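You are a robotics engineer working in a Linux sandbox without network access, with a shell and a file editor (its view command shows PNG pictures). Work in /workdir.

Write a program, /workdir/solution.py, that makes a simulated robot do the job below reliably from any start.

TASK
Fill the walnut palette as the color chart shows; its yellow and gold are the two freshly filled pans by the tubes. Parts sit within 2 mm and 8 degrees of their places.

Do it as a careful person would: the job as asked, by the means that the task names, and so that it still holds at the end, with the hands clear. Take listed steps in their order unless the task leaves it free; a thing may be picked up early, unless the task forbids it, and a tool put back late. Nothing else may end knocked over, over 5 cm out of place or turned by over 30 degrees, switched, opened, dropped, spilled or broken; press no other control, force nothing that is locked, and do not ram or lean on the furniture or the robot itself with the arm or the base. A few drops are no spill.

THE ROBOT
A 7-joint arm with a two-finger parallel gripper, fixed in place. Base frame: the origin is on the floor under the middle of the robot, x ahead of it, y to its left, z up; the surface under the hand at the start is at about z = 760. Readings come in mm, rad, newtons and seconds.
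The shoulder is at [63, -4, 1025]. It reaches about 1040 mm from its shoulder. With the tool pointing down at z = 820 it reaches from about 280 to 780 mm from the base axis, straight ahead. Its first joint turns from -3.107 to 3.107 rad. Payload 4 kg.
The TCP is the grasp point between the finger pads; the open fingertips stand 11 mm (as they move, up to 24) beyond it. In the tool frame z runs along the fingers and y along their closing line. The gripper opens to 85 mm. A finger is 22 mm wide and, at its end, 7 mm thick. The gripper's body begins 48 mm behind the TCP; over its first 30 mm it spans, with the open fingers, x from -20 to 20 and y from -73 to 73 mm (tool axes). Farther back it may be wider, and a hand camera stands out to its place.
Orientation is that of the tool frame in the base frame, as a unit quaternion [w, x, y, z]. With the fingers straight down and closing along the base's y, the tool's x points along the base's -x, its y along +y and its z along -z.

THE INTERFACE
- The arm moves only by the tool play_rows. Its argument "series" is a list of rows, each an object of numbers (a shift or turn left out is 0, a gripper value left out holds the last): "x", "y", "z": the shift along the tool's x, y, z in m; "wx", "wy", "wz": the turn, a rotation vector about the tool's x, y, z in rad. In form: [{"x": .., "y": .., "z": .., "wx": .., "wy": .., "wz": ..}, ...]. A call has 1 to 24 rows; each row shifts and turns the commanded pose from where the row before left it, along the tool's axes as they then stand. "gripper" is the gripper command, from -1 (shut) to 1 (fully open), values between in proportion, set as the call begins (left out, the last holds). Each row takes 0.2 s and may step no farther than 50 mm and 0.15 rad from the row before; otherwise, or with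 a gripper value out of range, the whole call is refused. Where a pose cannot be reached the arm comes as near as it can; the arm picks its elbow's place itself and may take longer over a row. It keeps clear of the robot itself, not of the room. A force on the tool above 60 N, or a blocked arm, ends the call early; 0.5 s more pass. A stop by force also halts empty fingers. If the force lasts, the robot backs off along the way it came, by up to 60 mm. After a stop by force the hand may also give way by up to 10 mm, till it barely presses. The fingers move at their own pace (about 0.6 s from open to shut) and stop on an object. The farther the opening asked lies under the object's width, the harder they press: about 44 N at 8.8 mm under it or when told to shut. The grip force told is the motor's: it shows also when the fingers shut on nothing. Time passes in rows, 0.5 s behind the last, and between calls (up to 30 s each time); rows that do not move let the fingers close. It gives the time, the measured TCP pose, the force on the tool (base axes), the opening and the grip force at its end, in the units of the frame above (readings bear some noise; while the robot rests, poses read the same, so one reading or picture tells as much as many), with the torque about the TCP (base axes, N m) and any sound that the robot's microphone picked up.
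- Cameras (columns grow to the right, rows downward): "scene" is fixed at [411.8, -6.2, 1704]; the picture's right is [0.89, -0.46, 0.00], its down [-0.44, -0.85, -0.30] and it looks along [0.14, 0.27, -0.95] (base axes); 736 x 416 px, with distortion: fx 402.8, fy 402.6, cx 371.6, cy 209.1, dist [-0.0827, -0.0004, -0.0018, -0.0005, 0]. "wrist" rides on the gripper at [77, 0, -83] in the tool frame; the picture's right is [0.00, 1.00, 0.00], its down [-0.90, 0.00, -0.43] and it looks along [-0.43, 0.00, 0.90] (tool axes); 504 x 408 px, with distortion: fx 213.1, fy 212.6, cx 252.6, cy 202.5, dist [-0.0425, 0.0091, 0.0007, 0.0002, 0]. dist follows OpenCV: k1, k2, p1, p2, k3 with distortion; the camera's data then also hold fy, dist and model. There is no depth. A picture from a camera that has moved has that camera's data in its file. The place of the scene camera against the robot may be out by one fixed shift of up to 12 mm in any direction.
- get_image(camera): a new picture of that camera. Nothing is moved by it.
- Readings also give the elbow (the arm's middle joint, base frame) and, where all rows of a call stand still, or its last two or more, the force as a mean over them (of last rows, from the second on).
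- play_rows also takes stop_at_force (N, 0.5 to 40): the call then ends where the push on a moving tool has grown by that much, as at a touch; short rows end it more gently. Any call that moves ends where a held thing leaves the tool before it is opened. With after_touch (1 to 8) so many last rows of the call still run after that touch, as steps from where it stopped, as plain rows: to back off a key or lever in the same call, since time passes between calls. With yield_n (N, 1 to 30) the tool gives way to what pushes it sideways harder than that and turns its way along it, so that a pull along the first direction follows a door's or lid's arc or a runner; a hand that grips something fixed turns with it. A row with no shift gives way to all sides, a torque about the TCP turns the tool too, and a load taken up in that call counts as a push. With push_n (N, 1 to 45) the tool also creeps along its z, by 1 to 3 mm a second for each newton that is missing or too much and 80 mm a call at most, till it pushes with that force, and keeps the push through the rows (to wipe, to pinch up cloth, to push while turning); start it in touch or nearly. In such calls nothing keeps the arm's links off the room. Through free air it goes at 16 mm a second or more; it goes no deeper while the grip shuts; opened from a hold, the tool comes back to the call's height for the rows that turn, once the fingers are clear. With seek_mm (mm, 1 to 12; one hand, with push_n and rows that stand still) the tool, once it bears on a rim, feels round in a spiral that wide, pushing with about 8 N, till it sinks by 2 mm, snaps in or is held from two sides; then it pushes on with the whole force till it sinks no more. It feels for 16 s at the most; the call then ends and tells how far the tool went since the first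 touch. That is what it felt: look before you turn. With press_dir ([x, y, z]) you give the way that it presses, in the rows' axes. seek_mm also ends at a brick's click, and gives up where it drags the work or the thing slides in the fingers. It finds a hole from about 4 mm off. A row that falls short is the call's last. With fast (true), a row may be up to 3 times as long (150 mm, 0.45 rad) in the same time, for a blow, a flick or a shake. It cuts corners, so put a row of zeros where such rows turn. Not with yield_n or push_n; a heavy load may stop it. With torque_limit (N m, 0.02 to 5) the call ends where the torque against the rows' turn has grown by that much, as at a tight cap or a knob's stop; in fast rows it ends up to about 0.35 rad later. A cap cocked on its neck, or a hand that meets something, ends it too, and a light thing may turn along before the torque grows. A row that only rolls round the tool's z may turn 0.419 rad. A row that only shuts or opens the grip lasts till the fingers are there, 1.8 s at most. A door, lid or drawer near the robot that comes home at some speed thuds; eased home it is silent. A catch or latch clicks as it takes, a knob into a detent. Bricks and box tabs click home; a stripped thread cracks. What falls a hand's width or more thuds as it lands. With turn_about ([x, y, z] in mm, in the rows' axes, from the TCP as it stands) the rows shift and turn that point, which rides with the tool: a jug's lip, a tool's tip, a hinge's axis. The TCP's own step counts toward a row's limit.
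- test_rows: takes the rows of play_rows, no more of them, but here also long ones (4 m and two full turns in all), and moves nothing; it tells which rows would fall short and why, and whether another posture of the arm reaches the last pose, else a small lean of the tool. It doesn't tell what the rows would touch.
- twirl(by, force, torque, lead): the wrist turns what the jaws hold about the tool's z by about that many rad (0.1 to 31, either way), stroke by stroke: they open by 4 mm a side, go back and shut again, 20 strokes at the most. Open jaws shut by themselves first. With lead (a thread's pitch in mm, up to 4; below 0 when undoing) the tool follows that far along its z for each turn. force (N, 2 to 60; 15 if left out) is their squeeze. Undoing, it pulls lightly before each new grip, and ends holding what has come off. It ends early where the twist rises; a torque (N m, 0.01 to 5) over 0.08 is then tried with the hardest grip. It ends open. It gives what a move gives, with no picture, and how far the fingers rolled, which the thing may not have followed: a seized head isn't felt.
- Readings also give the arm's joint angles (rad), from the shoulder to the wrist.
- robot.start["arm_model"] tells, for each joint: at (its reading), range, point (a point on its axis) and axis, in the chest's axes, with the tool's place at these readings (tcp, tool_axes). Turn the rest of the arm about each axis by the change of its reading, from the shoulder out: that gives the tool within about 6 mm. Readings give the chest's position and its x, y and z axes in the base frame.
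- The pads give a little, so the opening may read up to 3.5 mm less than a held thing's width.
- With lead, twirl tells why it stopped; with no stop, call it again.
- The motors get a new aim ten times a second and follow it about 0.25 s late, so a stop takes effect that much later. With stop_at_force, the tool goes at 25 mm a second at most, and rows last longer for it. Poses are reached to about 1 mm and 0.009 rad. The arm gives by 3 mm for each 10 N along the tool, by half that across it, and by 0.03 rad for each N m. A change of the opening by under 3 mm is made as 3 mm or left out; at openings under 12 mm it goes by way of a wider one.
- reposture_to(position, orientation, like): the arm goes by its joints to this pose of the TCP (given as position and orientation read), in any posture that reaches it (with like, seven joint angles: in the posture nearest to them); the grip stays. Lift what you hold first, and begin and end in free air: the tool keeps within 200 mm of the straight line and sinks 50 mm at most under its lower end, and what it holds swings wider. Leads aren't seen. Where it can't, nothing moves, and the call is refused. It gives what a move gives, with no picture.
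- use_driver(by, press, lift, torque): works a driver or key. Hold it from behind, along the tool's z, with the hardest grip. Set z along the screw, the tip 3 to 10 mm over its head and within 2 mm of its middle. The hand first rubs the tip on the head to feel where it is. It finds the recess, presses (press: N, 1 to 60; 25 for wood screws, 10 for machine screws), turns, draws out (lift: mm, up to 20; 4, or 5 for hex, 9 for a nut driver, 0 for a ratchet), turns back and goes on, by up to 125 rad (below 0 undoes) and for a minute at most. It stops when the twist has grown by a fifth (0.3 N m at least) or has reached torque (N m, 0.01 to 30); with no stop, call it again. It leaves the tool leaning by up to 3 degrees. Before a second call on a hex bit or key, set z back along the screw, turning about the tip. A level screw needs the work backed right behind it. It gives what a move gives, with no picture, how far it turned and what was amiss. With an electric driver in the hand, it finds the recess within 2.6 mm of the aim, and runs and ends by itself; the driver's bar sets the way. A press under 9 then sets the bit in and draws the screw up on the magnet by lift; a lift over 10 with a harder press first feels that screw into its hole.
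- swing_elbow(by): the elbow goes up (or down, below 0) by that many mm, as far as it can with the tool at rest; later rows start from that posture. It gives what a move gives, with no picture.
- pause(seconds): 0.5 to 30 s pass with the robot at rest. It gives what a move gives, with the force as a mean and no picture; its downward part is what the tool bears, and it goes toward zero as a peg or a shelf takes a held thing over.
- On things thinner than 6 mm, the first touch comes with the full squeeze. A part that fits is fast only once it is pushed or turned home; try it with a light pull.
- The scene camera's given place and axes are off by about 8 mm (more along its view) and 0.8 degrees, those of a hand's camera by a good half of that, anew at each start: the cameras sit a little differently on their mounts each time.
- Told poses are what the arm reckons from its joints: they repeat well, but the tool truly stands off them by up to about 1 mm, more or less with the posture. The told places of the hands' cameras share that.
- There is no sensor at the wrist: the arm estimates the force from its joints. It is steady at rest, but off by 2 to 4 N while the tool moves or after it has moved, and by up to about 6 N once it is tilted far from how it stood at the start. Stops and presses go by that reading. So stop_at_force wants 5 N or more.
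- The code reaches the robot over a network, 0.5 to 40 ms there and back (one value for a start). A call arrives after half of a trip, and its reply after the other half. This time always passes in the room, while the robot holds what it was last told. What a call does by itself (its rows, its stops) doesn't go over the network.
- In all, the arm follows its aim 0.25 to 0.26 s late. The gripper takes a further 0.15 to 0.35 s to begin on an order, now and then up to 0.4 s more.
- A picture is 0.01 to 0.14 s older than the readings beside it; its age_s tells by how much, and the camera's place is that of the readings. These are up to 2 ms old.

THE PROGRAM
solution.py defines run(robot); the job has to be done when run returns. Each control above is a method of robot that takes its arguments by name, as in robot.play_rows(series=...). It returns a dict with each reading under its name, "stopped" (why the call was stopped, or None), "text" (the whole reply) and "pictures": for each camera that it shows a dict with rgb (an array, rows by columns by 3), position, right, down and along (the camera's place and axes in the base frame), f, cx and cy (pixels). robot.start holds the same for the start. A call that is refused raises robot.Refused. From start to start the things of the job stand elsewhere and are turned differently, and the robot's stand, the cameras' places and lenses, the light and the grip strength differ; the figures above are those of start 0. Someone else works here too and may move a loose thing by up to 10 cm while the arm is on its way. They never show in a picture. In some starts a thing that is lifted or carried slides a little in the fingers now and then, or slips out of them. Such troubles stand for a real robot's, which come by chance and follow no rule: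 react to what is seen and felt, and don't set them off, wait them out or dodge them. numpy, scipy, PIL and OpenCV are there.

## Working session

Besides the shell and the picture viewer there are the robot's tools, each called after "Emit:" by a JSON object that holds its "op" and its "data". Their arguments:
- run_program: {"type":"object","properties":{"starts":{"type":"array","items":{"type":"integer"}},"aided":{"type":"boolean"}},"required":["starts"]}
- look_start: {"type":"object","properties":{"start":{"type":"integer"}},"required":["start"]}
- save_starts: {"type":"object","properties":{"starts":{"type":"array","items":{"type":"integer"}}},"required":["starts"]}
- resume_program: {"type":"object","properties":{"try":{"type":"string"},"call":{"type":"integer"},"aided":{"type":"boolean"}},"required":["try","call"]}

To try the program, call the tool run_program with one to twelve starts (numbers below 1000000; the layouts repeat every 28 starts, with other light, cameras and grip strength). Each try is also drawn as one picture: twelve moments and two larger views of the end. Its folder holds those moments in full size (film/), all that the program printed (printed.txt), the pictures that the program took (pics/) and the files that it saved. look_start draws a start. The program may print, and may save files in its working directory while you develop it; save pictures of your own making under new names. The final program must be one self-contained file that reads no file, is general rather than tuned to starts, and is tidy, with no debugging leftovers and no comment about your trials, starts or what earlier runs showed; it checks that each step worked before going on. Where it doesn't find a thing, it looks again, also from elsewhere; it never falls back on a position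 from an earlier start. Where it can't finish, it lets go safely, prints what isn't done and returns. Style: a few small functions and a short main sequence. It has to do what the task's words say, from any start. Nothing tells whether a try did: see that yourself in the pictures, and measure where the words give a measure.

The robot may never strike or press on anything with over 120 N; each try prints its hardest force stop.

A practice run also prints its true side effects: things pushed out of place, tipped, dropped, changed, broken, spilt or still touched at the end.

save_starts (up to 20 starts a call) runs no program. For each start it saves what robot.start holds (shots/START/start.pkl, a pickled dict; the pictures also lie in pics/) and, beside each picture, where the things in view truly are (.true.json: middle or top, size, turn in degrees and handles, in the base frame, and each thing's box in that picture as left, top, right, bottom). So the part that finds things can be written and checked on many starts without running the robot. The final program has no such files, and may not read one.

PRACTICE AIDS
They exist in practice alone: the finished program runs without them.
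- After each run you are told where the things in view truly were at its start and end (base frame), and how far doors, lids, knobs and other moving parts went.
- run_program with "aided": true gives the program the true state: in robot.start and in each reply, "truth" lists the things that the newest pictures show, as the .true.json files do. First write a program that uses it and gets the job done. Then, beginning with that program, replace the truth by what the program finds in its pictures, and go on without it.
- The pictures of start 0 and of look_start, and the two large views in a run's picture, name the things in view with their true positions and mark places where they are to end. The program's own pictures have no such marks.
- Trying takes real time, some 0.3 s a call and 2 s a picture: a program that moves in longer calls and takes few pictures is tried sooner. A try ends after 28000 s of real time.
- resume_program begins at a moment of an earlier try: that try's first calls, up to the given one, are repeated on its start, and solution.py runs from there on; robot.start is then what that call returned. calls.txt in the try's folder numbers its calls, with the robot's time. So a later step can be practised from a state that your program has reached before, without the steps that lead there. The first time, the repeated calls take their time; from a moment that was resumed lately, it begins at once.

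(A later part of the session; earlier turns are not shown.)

Emit:
{"op": "run_program", "data": {"starts": [20,19,26], "aided": true}}

```text
start 20: the program ran to its end; ended at 477 s after 330 calls; force stops 0; side effects: none; picture: runs/016_start20/film.png
truly, at the start (base frame, mm): arylide yellow deep half pan middle [522.0, 447.0, 765.0], turned -117.0 degrees; quinacridone gold half pan middle [588.0, 404.0, 765.0], turned 80.0 degrees; scarlet half pan middle [656.0, 218.0, 771.0], turned 46.0 degrees; rose half pan middle [348.0, 411.0, 771.0], turned 105.0 degrees; violet half pan middle [761.0, 139.0, 768.0], turned -11.0 degrees; cobalt half pan middle [564.0, 126.0, 771.0], turned 43.0 degrees; olive half pan middle [336.0, 526.0, 770.0], turned 8.0 degrees; slate half pan middle [338.0, 352.0, 771.0], turned 47.0 degrees; lemon whole pan middle [638.0, 77.0, 771.0], turned 36.0 degrees; orange whole pan middle [398.0, 476.0, 771.0], turned 42.0 degrees; crimson whole pan middle [611.0, 173.0, 771.0], turned 48.0 degrees; prussian whole pan middle [306.0, 462.0, 771.0], turned 28.0 degrees; turquoise whole pan middle [581.0, 82.0, 771.0], turned -131.0 degrees; emerald whole pan middle [253.0, 372.0, 771.0], turned -23.0 degrees; chestnut whole pan middle [430.0, 444.0, 771.0], turned 36.0 degrees; black whole pan middle [643.0, 141.0, 771.0], turned 54.0 degrees
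truly, at the end (base frame, mm): arylide yellow deep half pan middle [522.0, 447.0, 765.0], turned -117.0 degrees; quinacridone gold half pan middle [588.0, 404.0, 765.0], turned 80.0 degrees; scarlet half pan middle [656.0, 218.0, 771.0], turned 46.0 degrees; rose half pan middle [522.0, 361.0, 782.0], turned -135.0 degrees; cobalt half pan middle [564.0, 126.0, 771.0], turned 43.0 degrees; olive half pan middle [336.0, 526.0, 770.0], turned 8.0 degrees; slate half pan middle [585.0, 299.0, 782.0], turned 46.0 degrees; lemon whole pan middle [638.0, 77.0, 771.0], turned 36.0 degrees; orange whole pan middle [398.0, 476.0, 771.0], turned 42.0 degrees; crimson whole pan middle [478.0, 347.0, 782.0], turned 46.0 degrees; prussian whole pan middle [306.0, 462.0, 771.0], turned 28.0 degrees; turquoise whole pan middle [581.0, 82.0, 771.0], turned -131.0 degrees; emerald whole pan middle [253.0, 372.0, 771.0], turned -23.0 degrees; chestnut whole pan middle [430.0, 444.0, 771.0], turned 36.0 degrees; black whole pan middle [556.0, 269.0, 782.0], turned 45.0 degrees; buff half pan middle [385.0, 399.0, 771.0], turned 51.0 degrees
['rose', 'black', 'crimson', 'slate']

start 19: the program ran to its end; ended at 496 s after 340 calls; force stops 0; side effects: none; picture: runs/016_start19/film.png
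truly, at the start (base frame, mm): arylide yellow deep half pan middle [551.0, -50.0, 765.0], turned 9.0 degrees; quinacridone gold half pan middle [552.0, 43.0, 765.0], turned -6.0 degrees; scarlet half pan middle [510.0, -247.0, 765.0], turned 90.0 degrees; rose half pan middle [404.0, 105.0, 771.0], turned -3.0 degrees; violet half pan middle [472.0, -390.0, 768.0], turned 104.0 degrees; cobalt half pan middle [331.0, -234.0, 771.0], turned -41.0 degrees; olive half pan middle [499.0, 170.0, 771.0], turned -122.0 degrees; slate half pan middle [310.0, 65.0, 771.0], turned -63.0 degrees; lemon whole pan middle [404.0, -350.0, 771.0], turned 3.0 degrees; orange whole pan middle [468.0, 105.0, 771.0], turned -3.0 degrees; crimson whole pan middle [404.0, -260.0, 771.0], turned 3.0 degrees; prussian whole pan middle [354.0, 145.0, 771.0], turned 26.0 degrees; turquoise whole pan middle [280.0, -331.0, 769.0], turned -138.0 degrees; emerald whole pan middle [338.0, 105.0, 771.0], turned 6.0 degrees; chestnut whole pan middle [450.0, 66.0, 771.0], turned 83.0 degrees; black whole pan middle [404.0, -305.0, 771.0], turned 9.0 degrees
truly, at the end (base frame, mm): arylide yellow deep half pan middle [551.0, -50.0, 765.0], turned 9.0 degrees; quinacridone gold half pan middle [552.0, 43.0, 765.0], turned -6.0 degrees; scarlet half pan middle [510.0, -247.0, 765.0], turned 90.0 degrees; rose half pan middle [474.0, -65.0, 782.0], turned 0.0 degrees; violet half pan middle [474.0, -391.0, 768.0], turned 104.0 degrees; cobalt half pan middle [331.0, -234.0, 771.0], turned -41.0 degrees; olive half pan middle [499.0, 170.0, 771.0], turned -122.0 degrees; slate half pan middle [475.0, -153.0, 782.0], turned 0.0 degrees; lemon whole pan middle [404.0, -350.0, 771.0], turned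 3.0 degrees; orange whole pan middle [468.0, 105.0, 771.0], turned -3.0 degrees; crimson whole pan middle [434.0, -42.0, 782.0], turned 0.0 degrees; prussian whole pan middle [413.0, 155.0, 771.0], turned 39.0 degrees; turquoise whole pan middle [280.0, -331.0, 769.0], turned -138.0 degrees; emerald whole pan middle [338.0, 105.0, 771.0], turned 6.0 degrees; chestnut whole pan middle [450.0, 66.0, 771.0], turned 83.0 degrees; black whole pan middle [434.0, -153.0, 782.0], turned 0.0 degrees
['rose', 'black', 'crimson', 'slate']

start 26: the program ran to its end; ended at 486 s after 329 calls; force stops 0; side effects: none; picture: runs/016_start26/film.png
truly, at the start (base frame, mm): arylide yellow deep half pan middle [477.0, 427.0, 765.0], turned 83.0 degrees; quinacridone gold half pan middle [425.0, 477.0, 765.0], turned 105.0 degrees; scarlet half pan middle [573.0, 275.0, 771.0], turned 173.0 degrees; rose half pan middle [247.0, 466.0, 771.0], turned 42.0 degrees; violet half pan middle [598.0, 191.0, 771.0], turned 77.0 degrees; cobalt half pan middle [446.0, 110.0, 771.0], turned 121.0 degrees; olive half pan middle [247.0, 578.0, 770.0], turned 20.0 degrees; slate half pan middle [232.0, 388.0, 771.0], turned 47.0 degrees; lemon whole pan middle [606.0, 130.0, 769.0], turned 147.0 degrees; orange whole pan middle [280.0, 528.0, 771.0], turned -152.0 degrees; crimson whole pan middle [505.0, 208.0, 771.0], turned 48.0 degrees; prussian whole pan middle [188.0, 523.0, 769.0], turned -11.0 degrees; turquoise whole pan middle [490.0, 130.0, 771.0], turned 37.0 degrees; emerald whole pan middle [183.0, 404.0, 771.0], turned 157.0 degrees; chestnut whole pan middle [337.0, 487.0, 771.0], turned -121.0 degrees; black whole pan middle [537.0, 176.0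, 771.0], turned 54.0 degrees
truly, at the end (base frame, mm): arylide yellow deep half pan middle [477.0, 427.0, 765.0], turned 83.0 degrees; quinacridone gold half pan middle [425.0, 477.0, 765.0], turned 105.0 degrees; scarlet half pan middle [573.0, 275.0, 771.0], turned 173.0 degrees; rose half pan middle [416.0, 396.0, 782.0], turned 45.0 degrees; violet half pan middle [598.0, 191.0, 771.0], turned 77.0 degrees; cobalt half pan middle [446.0, 110.0, 771.0], turned 121.0 degrees; olive half pan middle [247.0, 578.0, 769.0], turned 20.0 degrees; slate half pan middle [479.0, 333.0, 782.0], turned 45.0 degrees; lemon whole pan middle [606.0, 130.0, 769.0], turned 147.0 degrees; orange whole pan middle [280.0, 528.0, 771.0], turned -152.0 degrees; crimson whole pan middle [372.0, 383.0, 782.0], turned 46.0 degrees; prussian whole pan middle [188.0, 523.0, 769.0], turned -12.0 degrees; turquoise whole pan middle [490.0, 130.0, 771.0], turned 37.0 degrees; emerald whole pan middle [183.0, 404.0, 771.0], turned 157.0 degrees; chestnut whole pan middle [337.0, 487.0, 771.0], turned -121.0 degrees; black whole pan middle [451.0, 305.0, 782.0], turned 45.0 degrees
['rose', 'black', 'crimson', 'slate']
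```

```bash
cd /workdir/dev; ls -la; cat build.sh; wc -l p*.py; cat p1_base.py
```

```text
total 132
drwxr-xr-x 2 agent agent  4096 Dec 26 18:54 .
drwxr-xr-x 8 agent agent  4096 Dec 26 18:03 ..
-rw-r--r-- 1 agent agent  1238 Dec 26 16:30 ba0.pkl
-rw-r--r-- 1 agent agent  5152 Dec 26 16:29 ba0.py
-rw-r--r-- 1 agent agent   187 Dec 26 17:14 build.sh
-rw-r--r-- 1 agent agent  1285 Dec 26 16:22 cam.py
-rw-r--r-- 1 agent agent  2365 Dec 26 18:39 dbg.py
-rw-r--r-- 1 agent agent  1306 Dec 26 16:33 e1.py
-rw-r--r-- 1 agent agent  1147 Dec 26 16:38 e2.py
-rw-r--r-- 1 agent agent  1300 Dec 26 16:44 e3.py
-rw-r--r-- 1 agent agent   888 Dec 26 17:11 lib.py
-rw-r--r-- 1 agent agent  1887 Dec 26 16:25 mv.py
-rw-r--r-- 1 agent agent 12932 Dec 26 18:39 p1_base.py
-rw-r--r-- 1 agent agent 10966 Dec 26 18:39 p2_palette.py
-rw-r--r-- 1 agent agent  9746 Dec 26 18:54 p3_parts.py
-rw-r--r-- 1 agent agent 22031 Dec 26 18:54 p4_job.py
-rw-r--r-- 1 agent agent   518 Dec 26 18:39 t_job.py
-rw-r--r-- 1 agent agent   934 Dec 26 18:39 t_res.py
-rw-r--r-- 1 agent agent  1586 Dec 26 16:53 t_survey.py
-rw-r--r-- 1 agent agent  1051 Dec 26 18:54 t_top.py
cd /workdir/dev; cat p[0-9]_*.py dbg.py t_job.py > ../solution.py; python3 -m pyflakes ../solution.py 2>/dev/null | head; python3 -c "import ast;ast.parse(open('../solution.py').read())"
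  334 p1_base.py
  251 p2_palette.py
  194 p3_parts.py
  493 p4_job.py
 1272 total
"""Fill the walnut watercolor palette as its color chart shows.

Lengths are in mm, poses are 4 x 4 matrices. A hand pose has the tool's axes
and its origin between the tips of the nearly shut fingers.
"""
from collections import namedtuple

import cv2
import numpy as np
from scipy.ndimage import gaussian_filter1d
from scipy.optimize import least_squares
from scipy.spatial.transform import Rotation

UP = np.array([0.0, 0.0, 1.0])

# The robot.
TIP = 23.7                        # fingertips beyond the TCP
WRIST = 333.0                     # wrist centre behind the fingertips
SHOULDER = np.array([60.0, 0.0, 1025.0])
WRIST_RANGE = (262.0, 726.0)      # usable distances from shoulder to wrist centre
FULL_OPENING = 85.0
FINGER_WIDTH, FINGER_THICKNESS = 22.0, 7.0

# The desk and the palette. The palette's frame lies in the middle of its top,
# x to the chart's right and y to the chart's top.
NOMINAL_DESK = 760.0
MAT_THICKNESS = 6.0
PALETTE_SIZE = (245.2, 111.0, 16.0)
RECESS_DEPTH, BEVEL, POCKET_PLAY, PITCH = 5.0, 1.0, 1.2, 22.0
WELL_CENTRE, WELL_RADIUS = (93.5, 18.0), 19.7
GROOVE_CENTRE, GROOVE_SIZE = (-16.0, -40.8), (172.4, 10.6)

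# The parts. A part's frame lies in the middle of its top, with the axes that
# the palette has once the part is in its place.
HALF, WHOLE, RIM = (16.0, 19.0, 10.0), (19.0, 30.0, 10.0), 1.2
DISH = (42.0, 42.0, 17.0)
BRUSH = (168.0, 9.0, 9.0)
HANDLE_END, FERRULE_END = 39.0, 60.5

# The chart, row by row from the left.
Pocket = namedtuple("Pocket", "centre size")
POCKETS = {
    name: Pocket((x + PITCH * k, y), size)
    for names, x, y, size in (
        ("yellow gold scarlet rose violet cobalt olive slate", -101.0, 38.0, HALF),
        ("lemon orange crimson prussian turquoise emerald chestnut black", -101.0, -2.2, WHOLE),
        ("buff mint", 83.8, -29.8, HALF))
    for k, name in enumerate(names.split())}

WET = ("yellow", "gold")

# The paints' colors, as a share of the white of the pan's rim.
PAINTS = {
    "yellow": (1.01, 0.56, 0.06), "gold": (0.18, 0.09, 0.08), "scarlet": (0.88, 0.20, 0.19),
    "rose": (0.97, 0.54, 0.75), "violet": (0.45, 0.23, 0.62), "cobalt": (0.24, 0.49, 0.87),
    "olive": (0.56, 0.69, 0.22), "slate": (0.59, 0.63, 0.68), "lemon": (1.06, 0.99, 0.21),
    "orange": (1.02, 0.55, 0.23), "crimson": (0.79, 0.17, 0.22), "prussian": (0.20, 0.30, 0.70),
    "turquoise": (0.22, 0.71, 0.72), "emerald": (0.25, 0.56, 0.30), "chestnut": (0.63, 0.35, 0.23),
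    "black": (0.18, 0.18, 0.19), "buff": (0.98, 0.90, 0.70), "mint": (0.44, 0.89, 0.81),
    "empty": (0.24, 0.23, 0.23)}


class Trouble(Exception):
    """A step did not work out."""


class Lost(Trouble):
    """A thing is not found."""


# ---------------------------------------------------------------- geometry

def pose(position=(0, 0, 0), turn=(0, 0, 0)):
    result = np.eye(4)
    result[:3, :3] = Rotation.from_rotvec(turn).as_matrix()
    result[:3, 3] = position
    return result


def shifted(frame, by):
    return pose(by) @ frame


def apply(frame, points):
    return np.asarray(points, float) @ frame[:3, :3].T + frame[:3, 3]


def inverse(frame):
    return np.linalg.inv(frame)


def apart(a, b):
    """The level distance between two poses."""
    return np.linalg.norm(a[:2, 3] - b[:2, 3])


def turn_of(frame):
    return Rotation.from_matrix(frame[:3, :3]).as_rotvec()


def heading(frame):
    return np.arctan2(frame[1, 0], frame[0, 0])


def tilt(frame):
    return np.arccos(min(abs(frame[2, 2]), 1))


def wrap(angle, period=2 * np.pi):
    return (angle + period / 2) % period - period / 2


def unit(vectors):
    return vectors / np.maximum(np.linalg.norm(vectors, axis=-1, keepdims=True), 1e-9)


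def turn_between(a, b):
    return unit(np.cross(a, b)) * np.arccos(np.clip(a @ b, -1, 1))


def azimuth(position):
    return np.arctan2(position[1] - SHOULDER[1], position[0] - SHOULDER[0])


def hand_pose(position, yaw, lean=(0, 0, 0)):
    """Fingers down but for the lean, with the camera's side toward yaw."""
    return pose(position, lean) @ pose(turn=yaw * UP) @ pose(turn=(np.pi, 0, 0))


def yaw_and_lean(hand):
    """The yaw is counted so that the last joint stays inside its range."""
    lean = turn_between(-UP, hand[:3, 2])
    outward = azimuth(hand[:3, 3])
    return outward + wrap(heading(pose(turn=-lean) @ hand) - outward), lean


def twist(hand):
    """How far the last joint stands from the middle of its range."""
    return abs(yaw_and_lean(hand)[0] - azimuth(hand[:3, 3]))


def within_reach(hand):
    """The hand pose, leant about the fingertips just enough to be reached."""
    for _ in range(20):
        wrist = apply(hand, (0, 0, -WRIST)) - SHOULDER
        span = np.linalg.norm(wrist)
        excess = span - np.clip(span, *WRIST_RANGE)
        if abs(excess) < 0.1:
            break
        tips = hand[:3, 3]
        hand = pose(tips, unit(np.cross(wrist, UP)) * excess / WRIST) @ shifted(hand, -tips)
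    return hand


def path(start, goal, step):
    """Reachable hand poses along the straight line, one for each row."""
    (yaw0, lean0), (yaw1, lean1) = yaw_and_lean(start), yaw_and_lean(goal)
    shift = goal[:3, 3] - start[:3, 3]
    turn = abs(yaw1 - yaw0) + np.linalg.norm(lean1 - lean0)
    count = int(max(np.linalg.norm(shift) / step, turn / 0.12)) + 1
    return [within_reach(hand_pose(start[:3, 3] + k * shift, yaw0 + k * (yaw1 - yaw0),
                                   lean0 + k * (lean1 - lean0)))
            for k in np.arange(1, count + 1) / count]


# ---------------------------------------------------------------- camera

NOMINAL_MOUNT = (pose((77.0, 0.0, -82.3 - TIP), (0, np.radians(-25.5), 0))
                 @ pose(turn=np.pi / 2 * UP))


class View:
    """A picture; one of the wrist camera comes with that camera's mount and the grip's opening."""

    def __init__(self, picture, mount=NOMINAL_MOUNT, opening=None):
        self.rgb = picture["rgb"].astype(np.float32)
        self.focal = np.array([picture["f"], picture["fy"]])
        self.centre = np.array([picture["cx"], picture["cy"]])
        self.dist = np.array(picture["dist"], float)
        axes = np.transpose([picture["right"], picture["down"], picture["along"]])
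        told = pose(picture["position"], Rotation.from_matrix(axes).as_rotvec())
        self.hand = told @ inverse(NOMINAL_MOUNT)
        self.camera = self.hand @ mount
        self.opening = opening

    def pixels(self, points, camera=None):
        local = apply(inverse(self.camera if camera is None else camera), points)
        flat = np.clip(local[..., :2] / np.maximum(local[..., 2:], 1.0), -2, 2)
        x, y = flat[..., 0], flat[..., 1]
        k1, k2, p1, p2, k3 = self.dist
        r2 = x * x + y * y
        gain = 1 + r2 * (k1 + r2 * (k2 + r2 * k3))
        bent = np.stack([x * gain + 2 * p1 * x * y + p2 * (r2 + 2 * x * x),
                         y * gain + 2 * p2 * x * y + p1 * (r2 + 2 * y * y)], -1)
        return bent * self.focal + self.centre

    def on_plane(self, pixels, z):
        flat = ((np.asarray(pixels, float) - self.centre) / self.focal).reshape(-1, 1, 2)
        flat = cv2.undistortPoints(flat, np.eye(3), self.dist).reshape(-1, 2)
        rays = np.c_[flat, np.ones(len(flat))] @ self.camera[:3, :3].T
        eye = self.camera[:3, 3]
        return eye + rays * (z - eye[2]) / np.minimum(rays[:, 2:], -1e-3)

    def shows(self, pixels):
        """Which pixels lie in the picture and clear of the gripper."""
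        height, width = self.rgb.shape[:2]
        inside = np.all((pixels > 1) & (pixels < (width - 2, height - 2)), axis=-1)
        if self.opening is None:
            return inside
        x, y = np.moveaxis((pixels - self.centre) / self.focal, -1, 0)
        between = (abs(x) < self.opening / 250 - 0.04) & (y < 0.55)
        return inside & ((y < 0.04 + self.opening / 1100) | between)

    def sample(self, pixels, image=None):
        grid = pixels.reshape(len(pixels), -1, 2).astype(np.float32)
        image = self.rgb if image is None else image
        values = cv2.remap(image, grid, None, cv2.INTER_CUBIC, borderMode=cv2.BORDER_REPLICATE)
        return values.reshape(pixels.shape[:-1] + image.shape[2:])

    def top_view(self, frame, xs, ys):
        """The colors on a grid in the frame's plane, and which of them are seen."""
        x, y = np.meshgrid(xs, ys)
        pixels = self.pixels(apply(frame, np.stack([x, y, 0 * x], -1)))
        return self.sample(pixels), self.shows(pixels)


# ---------------------------------------------------------------- arm

class Arm:
    """Moves the hand and takes its pictures."""

    def __init__(self, robot):
        self.robot = robot
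        self.mount = NOMINAL_MOUNT
        self.offsets = []             # the hand by the camera's data, less the hand as read
        self.reading = robot.start
        self.aim = self.read_pose()

    def read_pose(self):
        w, x, y, z = self.reading["orientation"]
        turn = Rotation.from_quat([x, y, z, w]).as_rotvec()
        return pose(self.reading["position"], turn) @ pose(TIP * UP)

    @property
    def offset(self):
        return np.mean(self.offsets[-4:], axis=0) if self.offsets else np.zeros(3)

    @property
    def hand(self):
        return shifted(self.read_pose(), self.offset)

    @property
    def opening(self):
        return self.reading["gripper_width"]

    def look(self):
        picture = self.robot.get_image(camera="wrist")["pictures"]["wrist"]
        view = View(picture, self.mount, self.opening)
        self.offsets.append(view.hand[:3, 3] - self.read_pose()[:3, 3])
        return view

    def look_from_above(self):
        return View(self.robot.get_image(camera="scene")["pictures"]["scene"])

    def rows_to(self, goal, step):
        rows = []
        for hand in path(self.aim, shifted(goal, -self.offset), step):
            change = pose(TIP * UP) @ inverse(self.aim) @ hand @ pose(-TIP * UP)
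            parts = int(max(np.linalg.norm(change[:3, 3]) / 49,
                            np.linalg.norm(turn_of(change)) / 0.149)) + 1
            row = np.r_[change[:3, 3] / 1000, turn_of(change)] / parts
            rows += [dict(zip(("x", "y", "z", "wx", "wy", "wz"), map(float, row)))] * parts
            self.aim = (self.aim @ np.linalg.matrix_power(
                pose(-TIP * UP) @ pose(row[:3] * 1000, row[3:]) @ pose(TIP * UP), parts))
        return rows

    def play(self, rows, **options):
        """Plays the rows; tells whether they ran to their end. The next rows mend what is missed."""
        for first in range(0, len(rows), 24):
            self.reading = self.robot.play_rows(series=rows[first:first + 24], **options)
            if self.reading["stopped"]:
                break
        reached = self.read_pose()
        miss = inverse(self.aim) @ reached
        self.aim[:3, 3] = reached[:3, 3]
        if np.linalg.norm(turn_of(miss)) > 0.03:
            self.aim = reached
        return not self.reading["stopped"] and np.linalg.norm(miss[:3, 3]) < 6

    def move(self, *goals, opening=None, step=40, exact=True):
        rows = [row for goal in goals for row in self.rows_to(goal, step)]
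        options = {} if opening is None else {"gripper": 2 * opening / FULL_OPENING - 1}
        if not self.play(rows + [{"x": 0.0}], **options) and (exact or self.reading["stopped"]):
            raise Trouble(f"a move fell short ({self.reading['stopped'] or 'out of reach'})")

    def look_from(self, hand, opening=None):
        self.move(hand, opening=opening, exact=False)
        return self.look()

    def feel(self, goal, forces=(5, 9), step=1.5):
        """Moves slowly till it touches, heeding a light touch only if a firmer one confirms it.

        Tells how far above the goal the hand has stopped.
        """
        for force in forces:
            free = self.play(self.rows_to(goal, step), stop_at_force=force)
            short = self.hand[2, 3] - goal[2, 3]
            if free or short < 0.8:
                break
        return short

    def set_opening(self, opening):
        self.play([{"x": 0.0}] * 2, gripper=2 * opening / FULL_OPENING - 1)

    def take_posture(self):
        """Brings the elbow up and the last joint to the middle of its range."""
        outward = azimuth(self.aim[:3, 3])
        tips = SHOULDER + 400 * np.array([np.cos(outward), np.sin(outward), 0])
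        goal = hand_pose(tips, outward)
        x, y, z, w = Rotation.from_rotvec(turn_of(goal)).as_quat()
        try:
            self.reading = self.robot.reposture_to(
                position=list(tips + TIP * UP), orientation=[w, x, y, z],
                like=[outward, 0.3, 0.0, 1.5, 0.0, 1.35, 0.0])
        except self.robot.Refused:
            self.reading = self.robot.swing_elbow(by=300)
        self.aim = self.read_pose()


def camera_over(position, yaw):
    """The upright hand pose that puts the camera at this position."""
    return hand_pose(position, yaw) @ pose(-NOMINAL_MOUNT[:3, 3])
```

```bash
cd /workdir/dev; cat p2_palette.py
```

```text
# ---------------------------------------------------------------- fitting outlines

Outline = namedtuple("Outline", "points normals")
Edges = namedtuple("Edges", "points pixels across")
PROFILE_STEP = 0.15


def rectangle(centre, size, spacing, z=0.0):
    """Points along the sides of a rectangle, with their outward normals."""
    points, normals = [], []
    for axis in (0, 1):
        count = max(2, int(size[1 - axis] / spacing))
        along = np.linspace(-0.5, 0.5, count + 2)[1:-1] * size[1 - axis]
        for side in (-1, 1):
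            normal = side * np.eye(3)[axis]
            middle = np.r_[centre, z] + normal * size[axis] / 2
            points += [middle + t * np.eye(3)[1 - axis] for t in along]
            normals += [normal] * count
    return Outline(np.array(points), np.array(normals))


def circle(centre, radius, count, z=0.0):
    angles = np.arange(count) * 2 * np.pi / count
    normals = np.c_[np.cos(angles), np.sin(angles), np.zeros(count)]
    return Outline(np.r_[centre, z] + radius * normals, normals)


def joined(parts):
    return type(parts[0])(*map(np.concatenate, zip(*parts)))


def subset(part, keep):
    return type(part)(*(values[keep] for values in part))


def find_edges(view, camera, frame, outline, image, reach, ridge=False):
    """Looks across the outline for the steepest outward rise, or the brightest ridge."""
    across = np.arange(-reach - 2, reach + 2, PROFILE_STEP)
    tangents = np.cross(UP, outline.normals)
    grid = (outline.points[:, None, None] + outline.normals[:, None, None] * across[:, None, None]
            + tangents[:, None, None] * np.linspace(-1.6, 1.6, 5)[:, None])
    pixels = view.pixels(apply(frame, grid), camera)
    profiles = view.sample(pixels, image).mean(axis=2)
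    response = gaussian_filter1d(-profiles if ridge else profiles, 0.45 / PROFILE_STEP,
                                 order=1 + ridge, mode="nearest")
    best = np.where(abs(across) <= reach, response, -np.inf).argmax(axis=1)
    rows = np.arange(len(best))
    along = unit(pixels[rows, best, -1] - pixels[rows, best, 0])
    edges = Edges(outline.points, pixels[rows, best, 2], along[:, ::-1] * (1, -1))
    return subset(edges, view.shows(pixels).all(axis=(1, 2)))


def fit_outline(views, place, match, spread, reaches):
    """Finds the change, of about the given spread, that lays an outline on its edges.

    place(change, view) gives the poses of the camera and of the thing, and
    match(view, camera, frame, reach) the edges near the thing's outline.
    Also returns by how many pixels each edge is missed.
    """
    def misses(change):
        parts = []
        for view, edges in zip(views, found):
            camera, frame = place(change, view)
            gaps = view.pixels(apply(frame, edges.points), camera) - edges.pixels
            parts.append((gaps * edges.across).sum(axis=1))
        return np.concatenate(parts)

    change, spread = np.zeros(len(spread)), np.array(spread, float)
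    for reach in reaches:
        found = [match(view, *place(change, view), reach) for view in views]
        change = least_squares(lambda c: np.r_[misses(c) / max(0.35, reach / 3), c / spread],
                               change, loss="soft_l1", x_scale=spread, max_nfev=12).x
    return change, abs(misses(change))


def agreement(misses, limit=0.8):
    """The share of the edges that lie on the fitted outline."""
    return np.mean(misses < limit) if len(misses) else 0.0


def slid(frame, change):
    return frame @ pose((change[0], change[1], 0), change[2] * UP)


def beyond(points, size):
    """How far points lie outside a rectangle about the origin."""
    return (abs(points[..., :2]) - np.divide(size[:2], 2)).max(axis=-1)


def best_placing(view, middle, cell, cells, maps, weights):
    """Slides and turns a pattern over a level grid; gives its best score and its frame there.

    maps(rgb, seen) gives some features of the picture, and weights(points)
    for each of them what it counts at these points of the pattern.
    """
    grid = np.arange(-cells, cells + 1) * cell
    features = [np.float32(feature) for feature in maps(*view.top_view(middle, grid, grid))]
    x, y = np.meshgrid(*[np.arange(-48, 49) * cell] * 2)
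    best = (-np.inf, None)
    for yaw in np.radians(np.arange(0, 360, 3)):
        points = apply(pose(turn=-yaw * UP), np.stack([x, y, 0 * x], -1))
        score = sum(cv2.filter2D(feature, -1, weight)
                    for feature, weight in zip(features, weights(points)))
        row, column = np.unravel_index(score.argmax(), score.shape)
        if score.max() > best[0]:
            best = (score.max(), middle @ pose((grid[column], grid[row], 0), yaw * UP))
    return best


def mean_over(region):
    return region / region.sum()


def brownness(rgb):
    red, green, blue = np.moveaxis(rgb, -1, 0)
    return np.clip(((red - blue) / (red + green + blue + 20) - 0.08) / 0.1, 0, 1) * (red > green)


def tealness(rgb):
    red, green, blue = np.moveaxis(rgb, -1, 0)
    return np.clip(((np.minimum(green, blue) - red) / (red + green + 20) - 0.08) / 0.15, 0, 1)


def whiteness(rgb):
    return rgb.min(axis=-1)


# ---------------------------------------------------------------- the palette

BORDER = rectangle((0, 0), PALETTE_SIZE, 7, -BEVEL)
RECESSES = {name: rectangle(pocket.centre, np.add(pocket.size, POCKET_PLAY), 8, -BEVEL)
            for name, pocket in POCKETS.items()}
RECESSES["dish"] = circle(WELL_CENTRE, WELL_RADIUS, 16, -BEVEL)
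RECESSES["brush"] = rectangle(GROOVE_CENTRE, GROOVE_SIZE, 10, -BEVEL)


def palette_matcher(filled):
    """Matches the palette's border and, from near, its empty recesses and its pans' rims."""
    empty = [outline for name, outline in RECESSES.items() if name not in filled]
    rims = [rectangle(frame[:2, 3], np.subtract(POCKETS[name].size, RIM), 8, frame[2, 3])
            for name, frame in filled.items() if name in POCKETS and frame is not None]

    def match(view, camera, frame, reach):
        eye = apply(inverse(frame), camera[:3, 3])
        facing = ((eye - BORDER.points) * BORDER.normals).sum(axis=1) > -2
        foot = BORDER.points - np.outer(facing, (PALETTE_SIZE[2] - BEVEL) * UP)
        red, blue = view.rgb[..., 0].copy(), view.rgb[..., 2]
        if reach >= 3:
            return find_edges(view, camera, frame, Outline(foot, BORDER.normals), blue - red, reach)
        parts = [find_edges(view, camera, frame, subset(BORDER, ~facing), blue - red, reach)]
        if empty:
            parts.append(find_edges(view, camera, frame, joined(empty), red, reach))
        if rims:
            parts.append(find_edges(view, camera, frame, joined(rims), whiteness(view.rgb),
                                    reach, ridge=True))
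        return joined(parts)
    return match


def fit_palette(view, guess, filled, spread, reaches):
    """The palette's pose near the guess, and the share of its edges that agree."""
    def place(change, view):
        return view.camera, slid(guess, change) @ pose(change[3] * UP, (*change[4:], 0))

    change, misses = fit_outline([view], place, palette_matcher(filled),
                                 spread * np.array([1, 1, 0.01, 0.3, 0.002, 0.002]), reaches)
    return slid(guess, change), agreement(misses)


def spot_palette(view, z):
    """The likeliest place of a walnut board of the palette's size, either way round."""
    def maps(rgb, seen):
        return brownness(rgb) * seen, np.where(seen, brownness(rgb), 0.3)

    def weights(points):
        outside = beyond(points, PALETTE_SIZE)
        return mean_over(outside < 0), -2 * mean_over((outside > 4) & (outside < 20))

    return best_placing(view, pose((400, 0, z)), 4.0, 160, maps, weights)


def row_yaw(palette):
    """The yaw along the palette's rows that twists the wrist least."""
    outward = azimuth(palette[:3, 3])
    return outward + wrap(heading(palette) - outward, np.pi)


def overviews(arm, z, near):
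    """Pictures of the desk from high up, first near a given place if there is one."""
    spots = [] if near is None else [near[:2] + 50 * unit(near[:2] - SHOULDER[:2])]
    spots += [SHOULDER[:2] + 560 * np.array([np.cos(angle), np.sin(angle)])
              for angle in np.radians((35, 5, -25, 60))]
    if near is None:
        yield View(arm.robot.start["pictures"]["scene"])
    for spot in spots:
        yield arm.look_from(camera_over(np.r_[spot, z + 330], azimuth(spot)), FULL_OPENING)
        yield arm.look_from_above()


def find_palette(arm, z, filled, near=None):
    for overview in overviews(arm, z, near):
        score, guess = spot_palette(overview, z)
        if score < 0.45:
            continue
        for _ in range(2):
            view = arm.look_from(camera_over(apply(guess, (0, 0, 210)), row_yaw(guess))
                                 @ pose((60, 0, 0)), FULL_OPENING)
            _, guess = spot_palette(view, z)
            fits = [fit_palette(view, slid(guess, (0, 0, turn)), filled, 10, (12, 5, 2, 1.5))
                    for turn in (0, np.pi)]
            palette, share = max(fits, key=lambda fit: fit[1])
            debug("palette", score, [f[1] for f in fits])
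            if share > 0.7:
                return palette
    raise Trouble("the walnut palette is not to be seen")


def fit_mount(views, mount, palette):
    """Fits the camera's place on the hand and the palette's place to several views."""
    def place(change, view):
        return view.hand @ mount @ pose(change[3:6], change[6:]), slid(palette, change)

    change, misses = fit_outline(views, place, palette_matcher({}),
                                 [8, 8, 0.03] + [6] * 3 + [0.015] * 3, (14, 6, 2, 1.2, 1))
    debug("mount", np.round(change, 4), agreement(misses), np.median(misses))
    if agreement(misses) < 0.75:
        raise Trouble("the views of the palette disagree")
    return mount @ pose(change[3:6], change[6:]), slid(palette, change)


def calibrate(arm, palette):
    """Views the palette from opposite sides and feels its height; returns its pose."""
    along = row_yaw(palette)
    across = along - np.sign(along - azimuth(palette[:3, 3])) * np.pi / 2
    views = [arm.look_from(camera_over(apply(palette, (0, 0, 140)), yaw) @ pose((ahead, 0, 0)))
             for yaw, ahead in ((along, 90), (along, -30), (across, 20),
                                (2 * across - along, 90), (2 * across - along, -30))]
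    arm.mount, palette = fit_mount(views, arm.mount, palette)
    bare = hand_pose(apply(palette, (0, -27, 0)), 2 * across - along)
    arm.move(shifted(bare, 30 * UP), opening=4)
    arm.move(shifted(bare, 15 * UP))
    short = arm.feel(shifted(bare, -12 * UP), forces=(5, 5), step=2.0)
    rise = (short - 12) * UP
    arm.move(shifted(bare, rise + 30 * UP))
    debug("rise", rise)
    if short < 1.5:
        raise Trouble("the palette's top is not to be felt")
    arm.mount, palette = fit_mount(views, pose(-rise) @ arm.mount, shifted(palette, rise))
    return palette
```

```bash
cd /workdir/dev; cat p3_parts.py
```

```text
# ---------------------------------------------------------------- seeing the parts

# shade(rgb) is the image in which the outline shows, sharp to so many pixels. spread
# is how far a first guess may be off, grip the fingertips' place in the part and
# seat the part's place in the palette.
Part = namedtuple("Part", "size outline shade sharp spread grip seat")
Sighting = namedtuple("Sighting", "name frame doubt")


def seat(centre, size):
    return pose((*centre, size[2] - RECESS_DEPTH))


def handle_outline():
    """The sides of the brush's handle, its butt and its step to the ferrule."""
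    butt, radius = -BRUSH[0] / 2, BRUSH[1] / 2
    sides = rectangle((-15, 0), (100, BRUSH[1]), 8, -radius)
    ends = Outline(np.array([(butt, 0, -radius), (HANDLE_END, 0, 0)] * 4),
                   np.array([(-1.0, 0, 0), (1.0, 0, 0)] * 4))
    return joined([subset(sides, sides.normals[:, 1] != 0), ends])


def darkness(rgb):
    return -whiteness(rgb)


# A wet pan is held high, so that it reaches the floor of its pocket before it is let go.
PARTS = {name: Part(size, rectangle((0, 0), np.subtract(size, RIM), 2.5), whiteness, 0.8,
                    (2, 2, 5, 0.4, 0.4, 0.15), (0, 0, -4.3 if name in WET else -6.0),
                    seat(centre, size))
         for name, (centre, size) in POCKETS.items()}
PARTS["brush"] = Part(BRUSH, handle_outline(), lambda rgb: np.minimum(rgb[..., 0] - rgb[..., 1], 0),
                      1.4, (4, 2, 5, 0.001, 0.05, 0.05), (-12, 0, -7.0), seat(GROOVE_CENTRE, BRUSH))
PARTS["dish"] = Part(DISH, circle((0, 0), DISH[0] / 2, 40), darkness, 1.0,
                     (2, 2, 5, 0.3, 0.3, 0.001), (0, 0, -11.0), seat(WELL_CENTRE, DISH))
JOB = tuple(PARTS)

# A fallen pan shows as a white box. It lies with its paint toward its x, or down.
Fallen = namedtuple("Fallen", "pan posture")
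PARTS.update({Fallen(pan, posture): Part(box, rectangle((0, 0), box, 2.5), darkness, 1.4,
                                         (2, 2, 5, 0.15, 0.15, 0.15), (0, 0, -depth), None)
              for pan in (HALF, WHOLE)
              for posture, box, depth in (("side", (pan[2], pan[1], pan[0]), 7),
                                          ("end", (pan[2], pan[0], pan[1]), 7), ("face", pan, 4.2))})
FALLEN = tuple(name for name in PARTS if name not in JOB)


def fit_part(views, name, guess, spread, reaches):
    """The part's frame near the guess, and by how much its edges are missed (1 is just a hit)."""
    part = PARTS[name]

    def place(change, view):
        return view.camera, guess @ pose(change[:3], change[3:])

    def match(view, camera, frame, reach):
        return find_edges(view, camera, frame, part.outline, part.shade(view.rgb), reach,
                          ridge=name in POCKETS)

    change, misses = fit_outline(views, place, match, spread, reaches)
    return place(change, views[0])[1], misses / part.sharp


def measure(views, name, guess):
    """The part's frame from two views; a half pan may be guessed a quarter turn off."""
    turns = (0, np.pi / 2) if PARTS[name].size == HALF else (0,)
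    fits = [fit_part(views, name, slid(guess, (0, 0, turn)), PARTS[name].spread,
                     (5, 4, 2.5, 1.5, 1.5 * PARTS[name].sharp)) for turn in turns]
    frame, misses = min(fits, key=lambda fit: np.minimum(fit[1], 1).sum() / (len(fit[1]) + 1e-9))
    debug("measure", name, frame[:3, 3].round(1), np.degrees(tilt(frame)).round(1), round(agreement(misses, 1), 2), len(misses))
    if agreement(misses, 1) < 0.75:
        raise Trouble("its outline is not clear")
    return frame


def white_masks(view):
    """What is white, from bright to dim and then against its surroundings, at double size."""
    white = cv2.resize(whiteness(view.rgb), None, fx=2, fy=2, interpolation=cv2.INTER_CUBIC)
    white = cv2.GaussianBlur(white, (0, 0), 0.8)
    for level in np.geomspace(230, 25, 36):
        yield np.uint8(white > level)
    for blur in (12, 5):
        around = cv2.GaussianBlur(white, (0, 0), blur)
        for factor in (1.3, 1.15, 1.05):
            yield np.uint8(white > factor * around + 2)


def white_shapes(view, ground):
    """Outlines of white at the height of a pan's rim: is it a hole, its frame, size and fill."""
    for mask in white_masks(view):
        contours, tree = cv2.findContours(mask, cv2.RETR_CCOMP, cv2.CHAIN_APPROX_SIMPLE)
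        for k, contour in enumerate(contours):
            pixels = contour[:, 0] / 2 - 0.25
            if 150 < cv2.contourArea(contour) < 40000 and view.shows(pixels).all():
                z = ground(view, pixels.mean(axis=0)) + HALF[2]
                border = np.float32(view.on_plane(pixels, z)[:, :2])
                centre, size, angle = cv2.minAreaRect(border)
                frame = pose((*centre, z), np.radians(angle + 90 * (size[0] > size[1])) * UP)
                fill = cv2.contourArea(border) / np.prod(size)
                yield tree[0, k, 3] >= 0, frame, np.sort(size), fill


def rim_and_paint(view, frame, size):
    """Colors on lines outward across a patch's border, its rim's color, and its own against that."""
    border = rectangle((0, 0), size, 2)
    across = border.points[:, None] + border.normals[:, None] * np.arange(-1, 3.6, 0.5)[:, None]
    colors = view.sample(view.pixels(apply(frame, across)))
    rim = np.median(colors[np.arange(len(colors)), whiteness(colors)[:, :6].argmax(axis=1)], axis=0)
    inside = view.top_view(frame, *np.outer(size - 4, np.linspace(-0.5, 0.5, 9)))[0]
    return colors, rim, inside / np.maximum(rim, 1)


def paint_doubts(view, frame, size):
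    """For each paint, how unlike a pan of it this patch is; none if it has no white rim."""
    colors, rim, paint = rim_and_paint(view, frame, size)
    white = whiteness(colors)
    if (rim.min() < 0.65 * rim.max()
            or np.median(white[:, -1] / (white[:, :6].max(axis=1) + 1)) > 0.75):
        return {}
    color = np.median(paint[whiteness(paint) <= np.median(whiteness(paint))], axis=0)
    uneven = np.median(abs(paint - color).mean(axis=2))
    doubts = {}
    for name, wanted in PAINTS.items():
        gap = color - wanted
        inner = np.subtract((POCKETS[name].size if name in POCKETS else HALF)[:2], RIM)
        doubts[name] = np.linalg.norm(np.r_[(gap - gap.mean()) / (0.012 + 0.06 * np.ptp(wanted)),
                                            gap.mean() / 0.09, uneven / 0.07,
                                            (size - inner) / (2.5, 1.8)])
    return doubts


def solids(view, frame, size, fill):
    """The dish and the fallen pans that a white patch, found at a rim's height, may be."""
    for name in ("dish",) if fill < np.pi / 4 + 0.06 else FALLEN:
        box = PARTS[name].size
        top = view.on_plane(view.pixels(frame[:3, 3]), frame[2, 3] - HALF[2] + box[2])[0]
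        nearer = (view.camera[2, 3] - top[2]) / (view.camera[2, 3] - frame[2, 3])
        gap = abs(size * nearer - box[:2])
        if name == "dish" and gap.max() < 7:
            yield Sighting(name, pose(top), gap.sum())
        elif gap.max() < 2.5:
            _, rim, face = rim_and_paint(view, frame, size - 2)
            if rim.min() > 0.65 * rim.max() and np.median(whiteness(face)) > 0.85:
                yield Sighting(name, pose(top, turn_of(frame)), 5 + gap.sum())


def spot_parts(view, ground):
    """Sightings of the pans and the dish; ground(view, pixel) is the height they stand on."""
    sightings, taken = [], []
    for hole, frame, size, fill in white_shapes(view, ground):
        if hole and 8 < size[0] < 23 and 12 < size[1] < 36 and fill > 0.68:
            if all(np.linalg.norm(frame[:3, 3] - centre) > 5 for centre in taken):
                doubts = paint_doubts(view, frame, size)
                taken += [frame[:3, 3]] * bool(doubts)
                sightings += [Sighting(name, frame, doubt) for name, doubt in doubts.items()
                              if doubt < min(5, min(doubts.values()) + 0.7)]
        elif not hole and fill > np.pi / 4 - 0.06:
            sightings += solids(view, frame, size, fill)
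    return sightings


def paint_toward_x(view, name, fallen, frame):
    """The frame of a fallen pan, turned by what the view shows of one of its broad faces."""
    if apply(inverse(frame), view.camera[:3, 3])[0] < 0:
        frame = slid(frame, (0, 0, np.pi))
    if fallen.posture == "face":
        return frame
    thickness, length, height = PARTS[fallen].size
    face = frame @ pose((thickness / 2, 0, -height / 2), (0, np.pi / 2, 0))
    color = np.median(rim_and_paint(view, face, np.array([height, length]) - RIM)[2], axis=(0, 1))
    painted = np.linalg.norm(color - PAINTS[name]) < np.linalg.norm(color - 1)
    debug("face", color.round(2), painted)
    return frame if painted else slid(frame, (0, 0, np.pi))


def spot_brush(view, middle):
    """Sightings of the brush, by its teal handle, plain ferrule and brown bristles."""
    def maps(rgb, seen):
        return tealness(rgb) * seen, brownness(rgb) * seen, ~seen

    def weights(points):
        x, side = points[..., 0], abs(points[..., 1])
        handle, ferrule = (x > -80) & (x < HANDLE_END), (x > HANDLE_END) & (x < FERRULE_END)
        bristles = (x > FERRULE_END) & (x < 76)
        core, flank = side < 3, (side > 7) & (side < 11)
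        plain = mean_over(ferrule & core)
        return (mean_over(handle & core) - 0.6 * mean_over(handle & flank) - 0.5 * plain,
                0.5 * (mean_over(bristles & core) - 0.6 * mean_over(bristles & flank) - plain),
                -mean_over((ferrule | bristles) & core))

    score, frame = best_placing(view, middle, 2.0, 160, maps, weights)
    debug("brush", score, frame[:3, 3].round(), np.degrees(heading(frame)))
    return [Sighting("brush", frame, 2 - score)] if score > 0.6 else []
```

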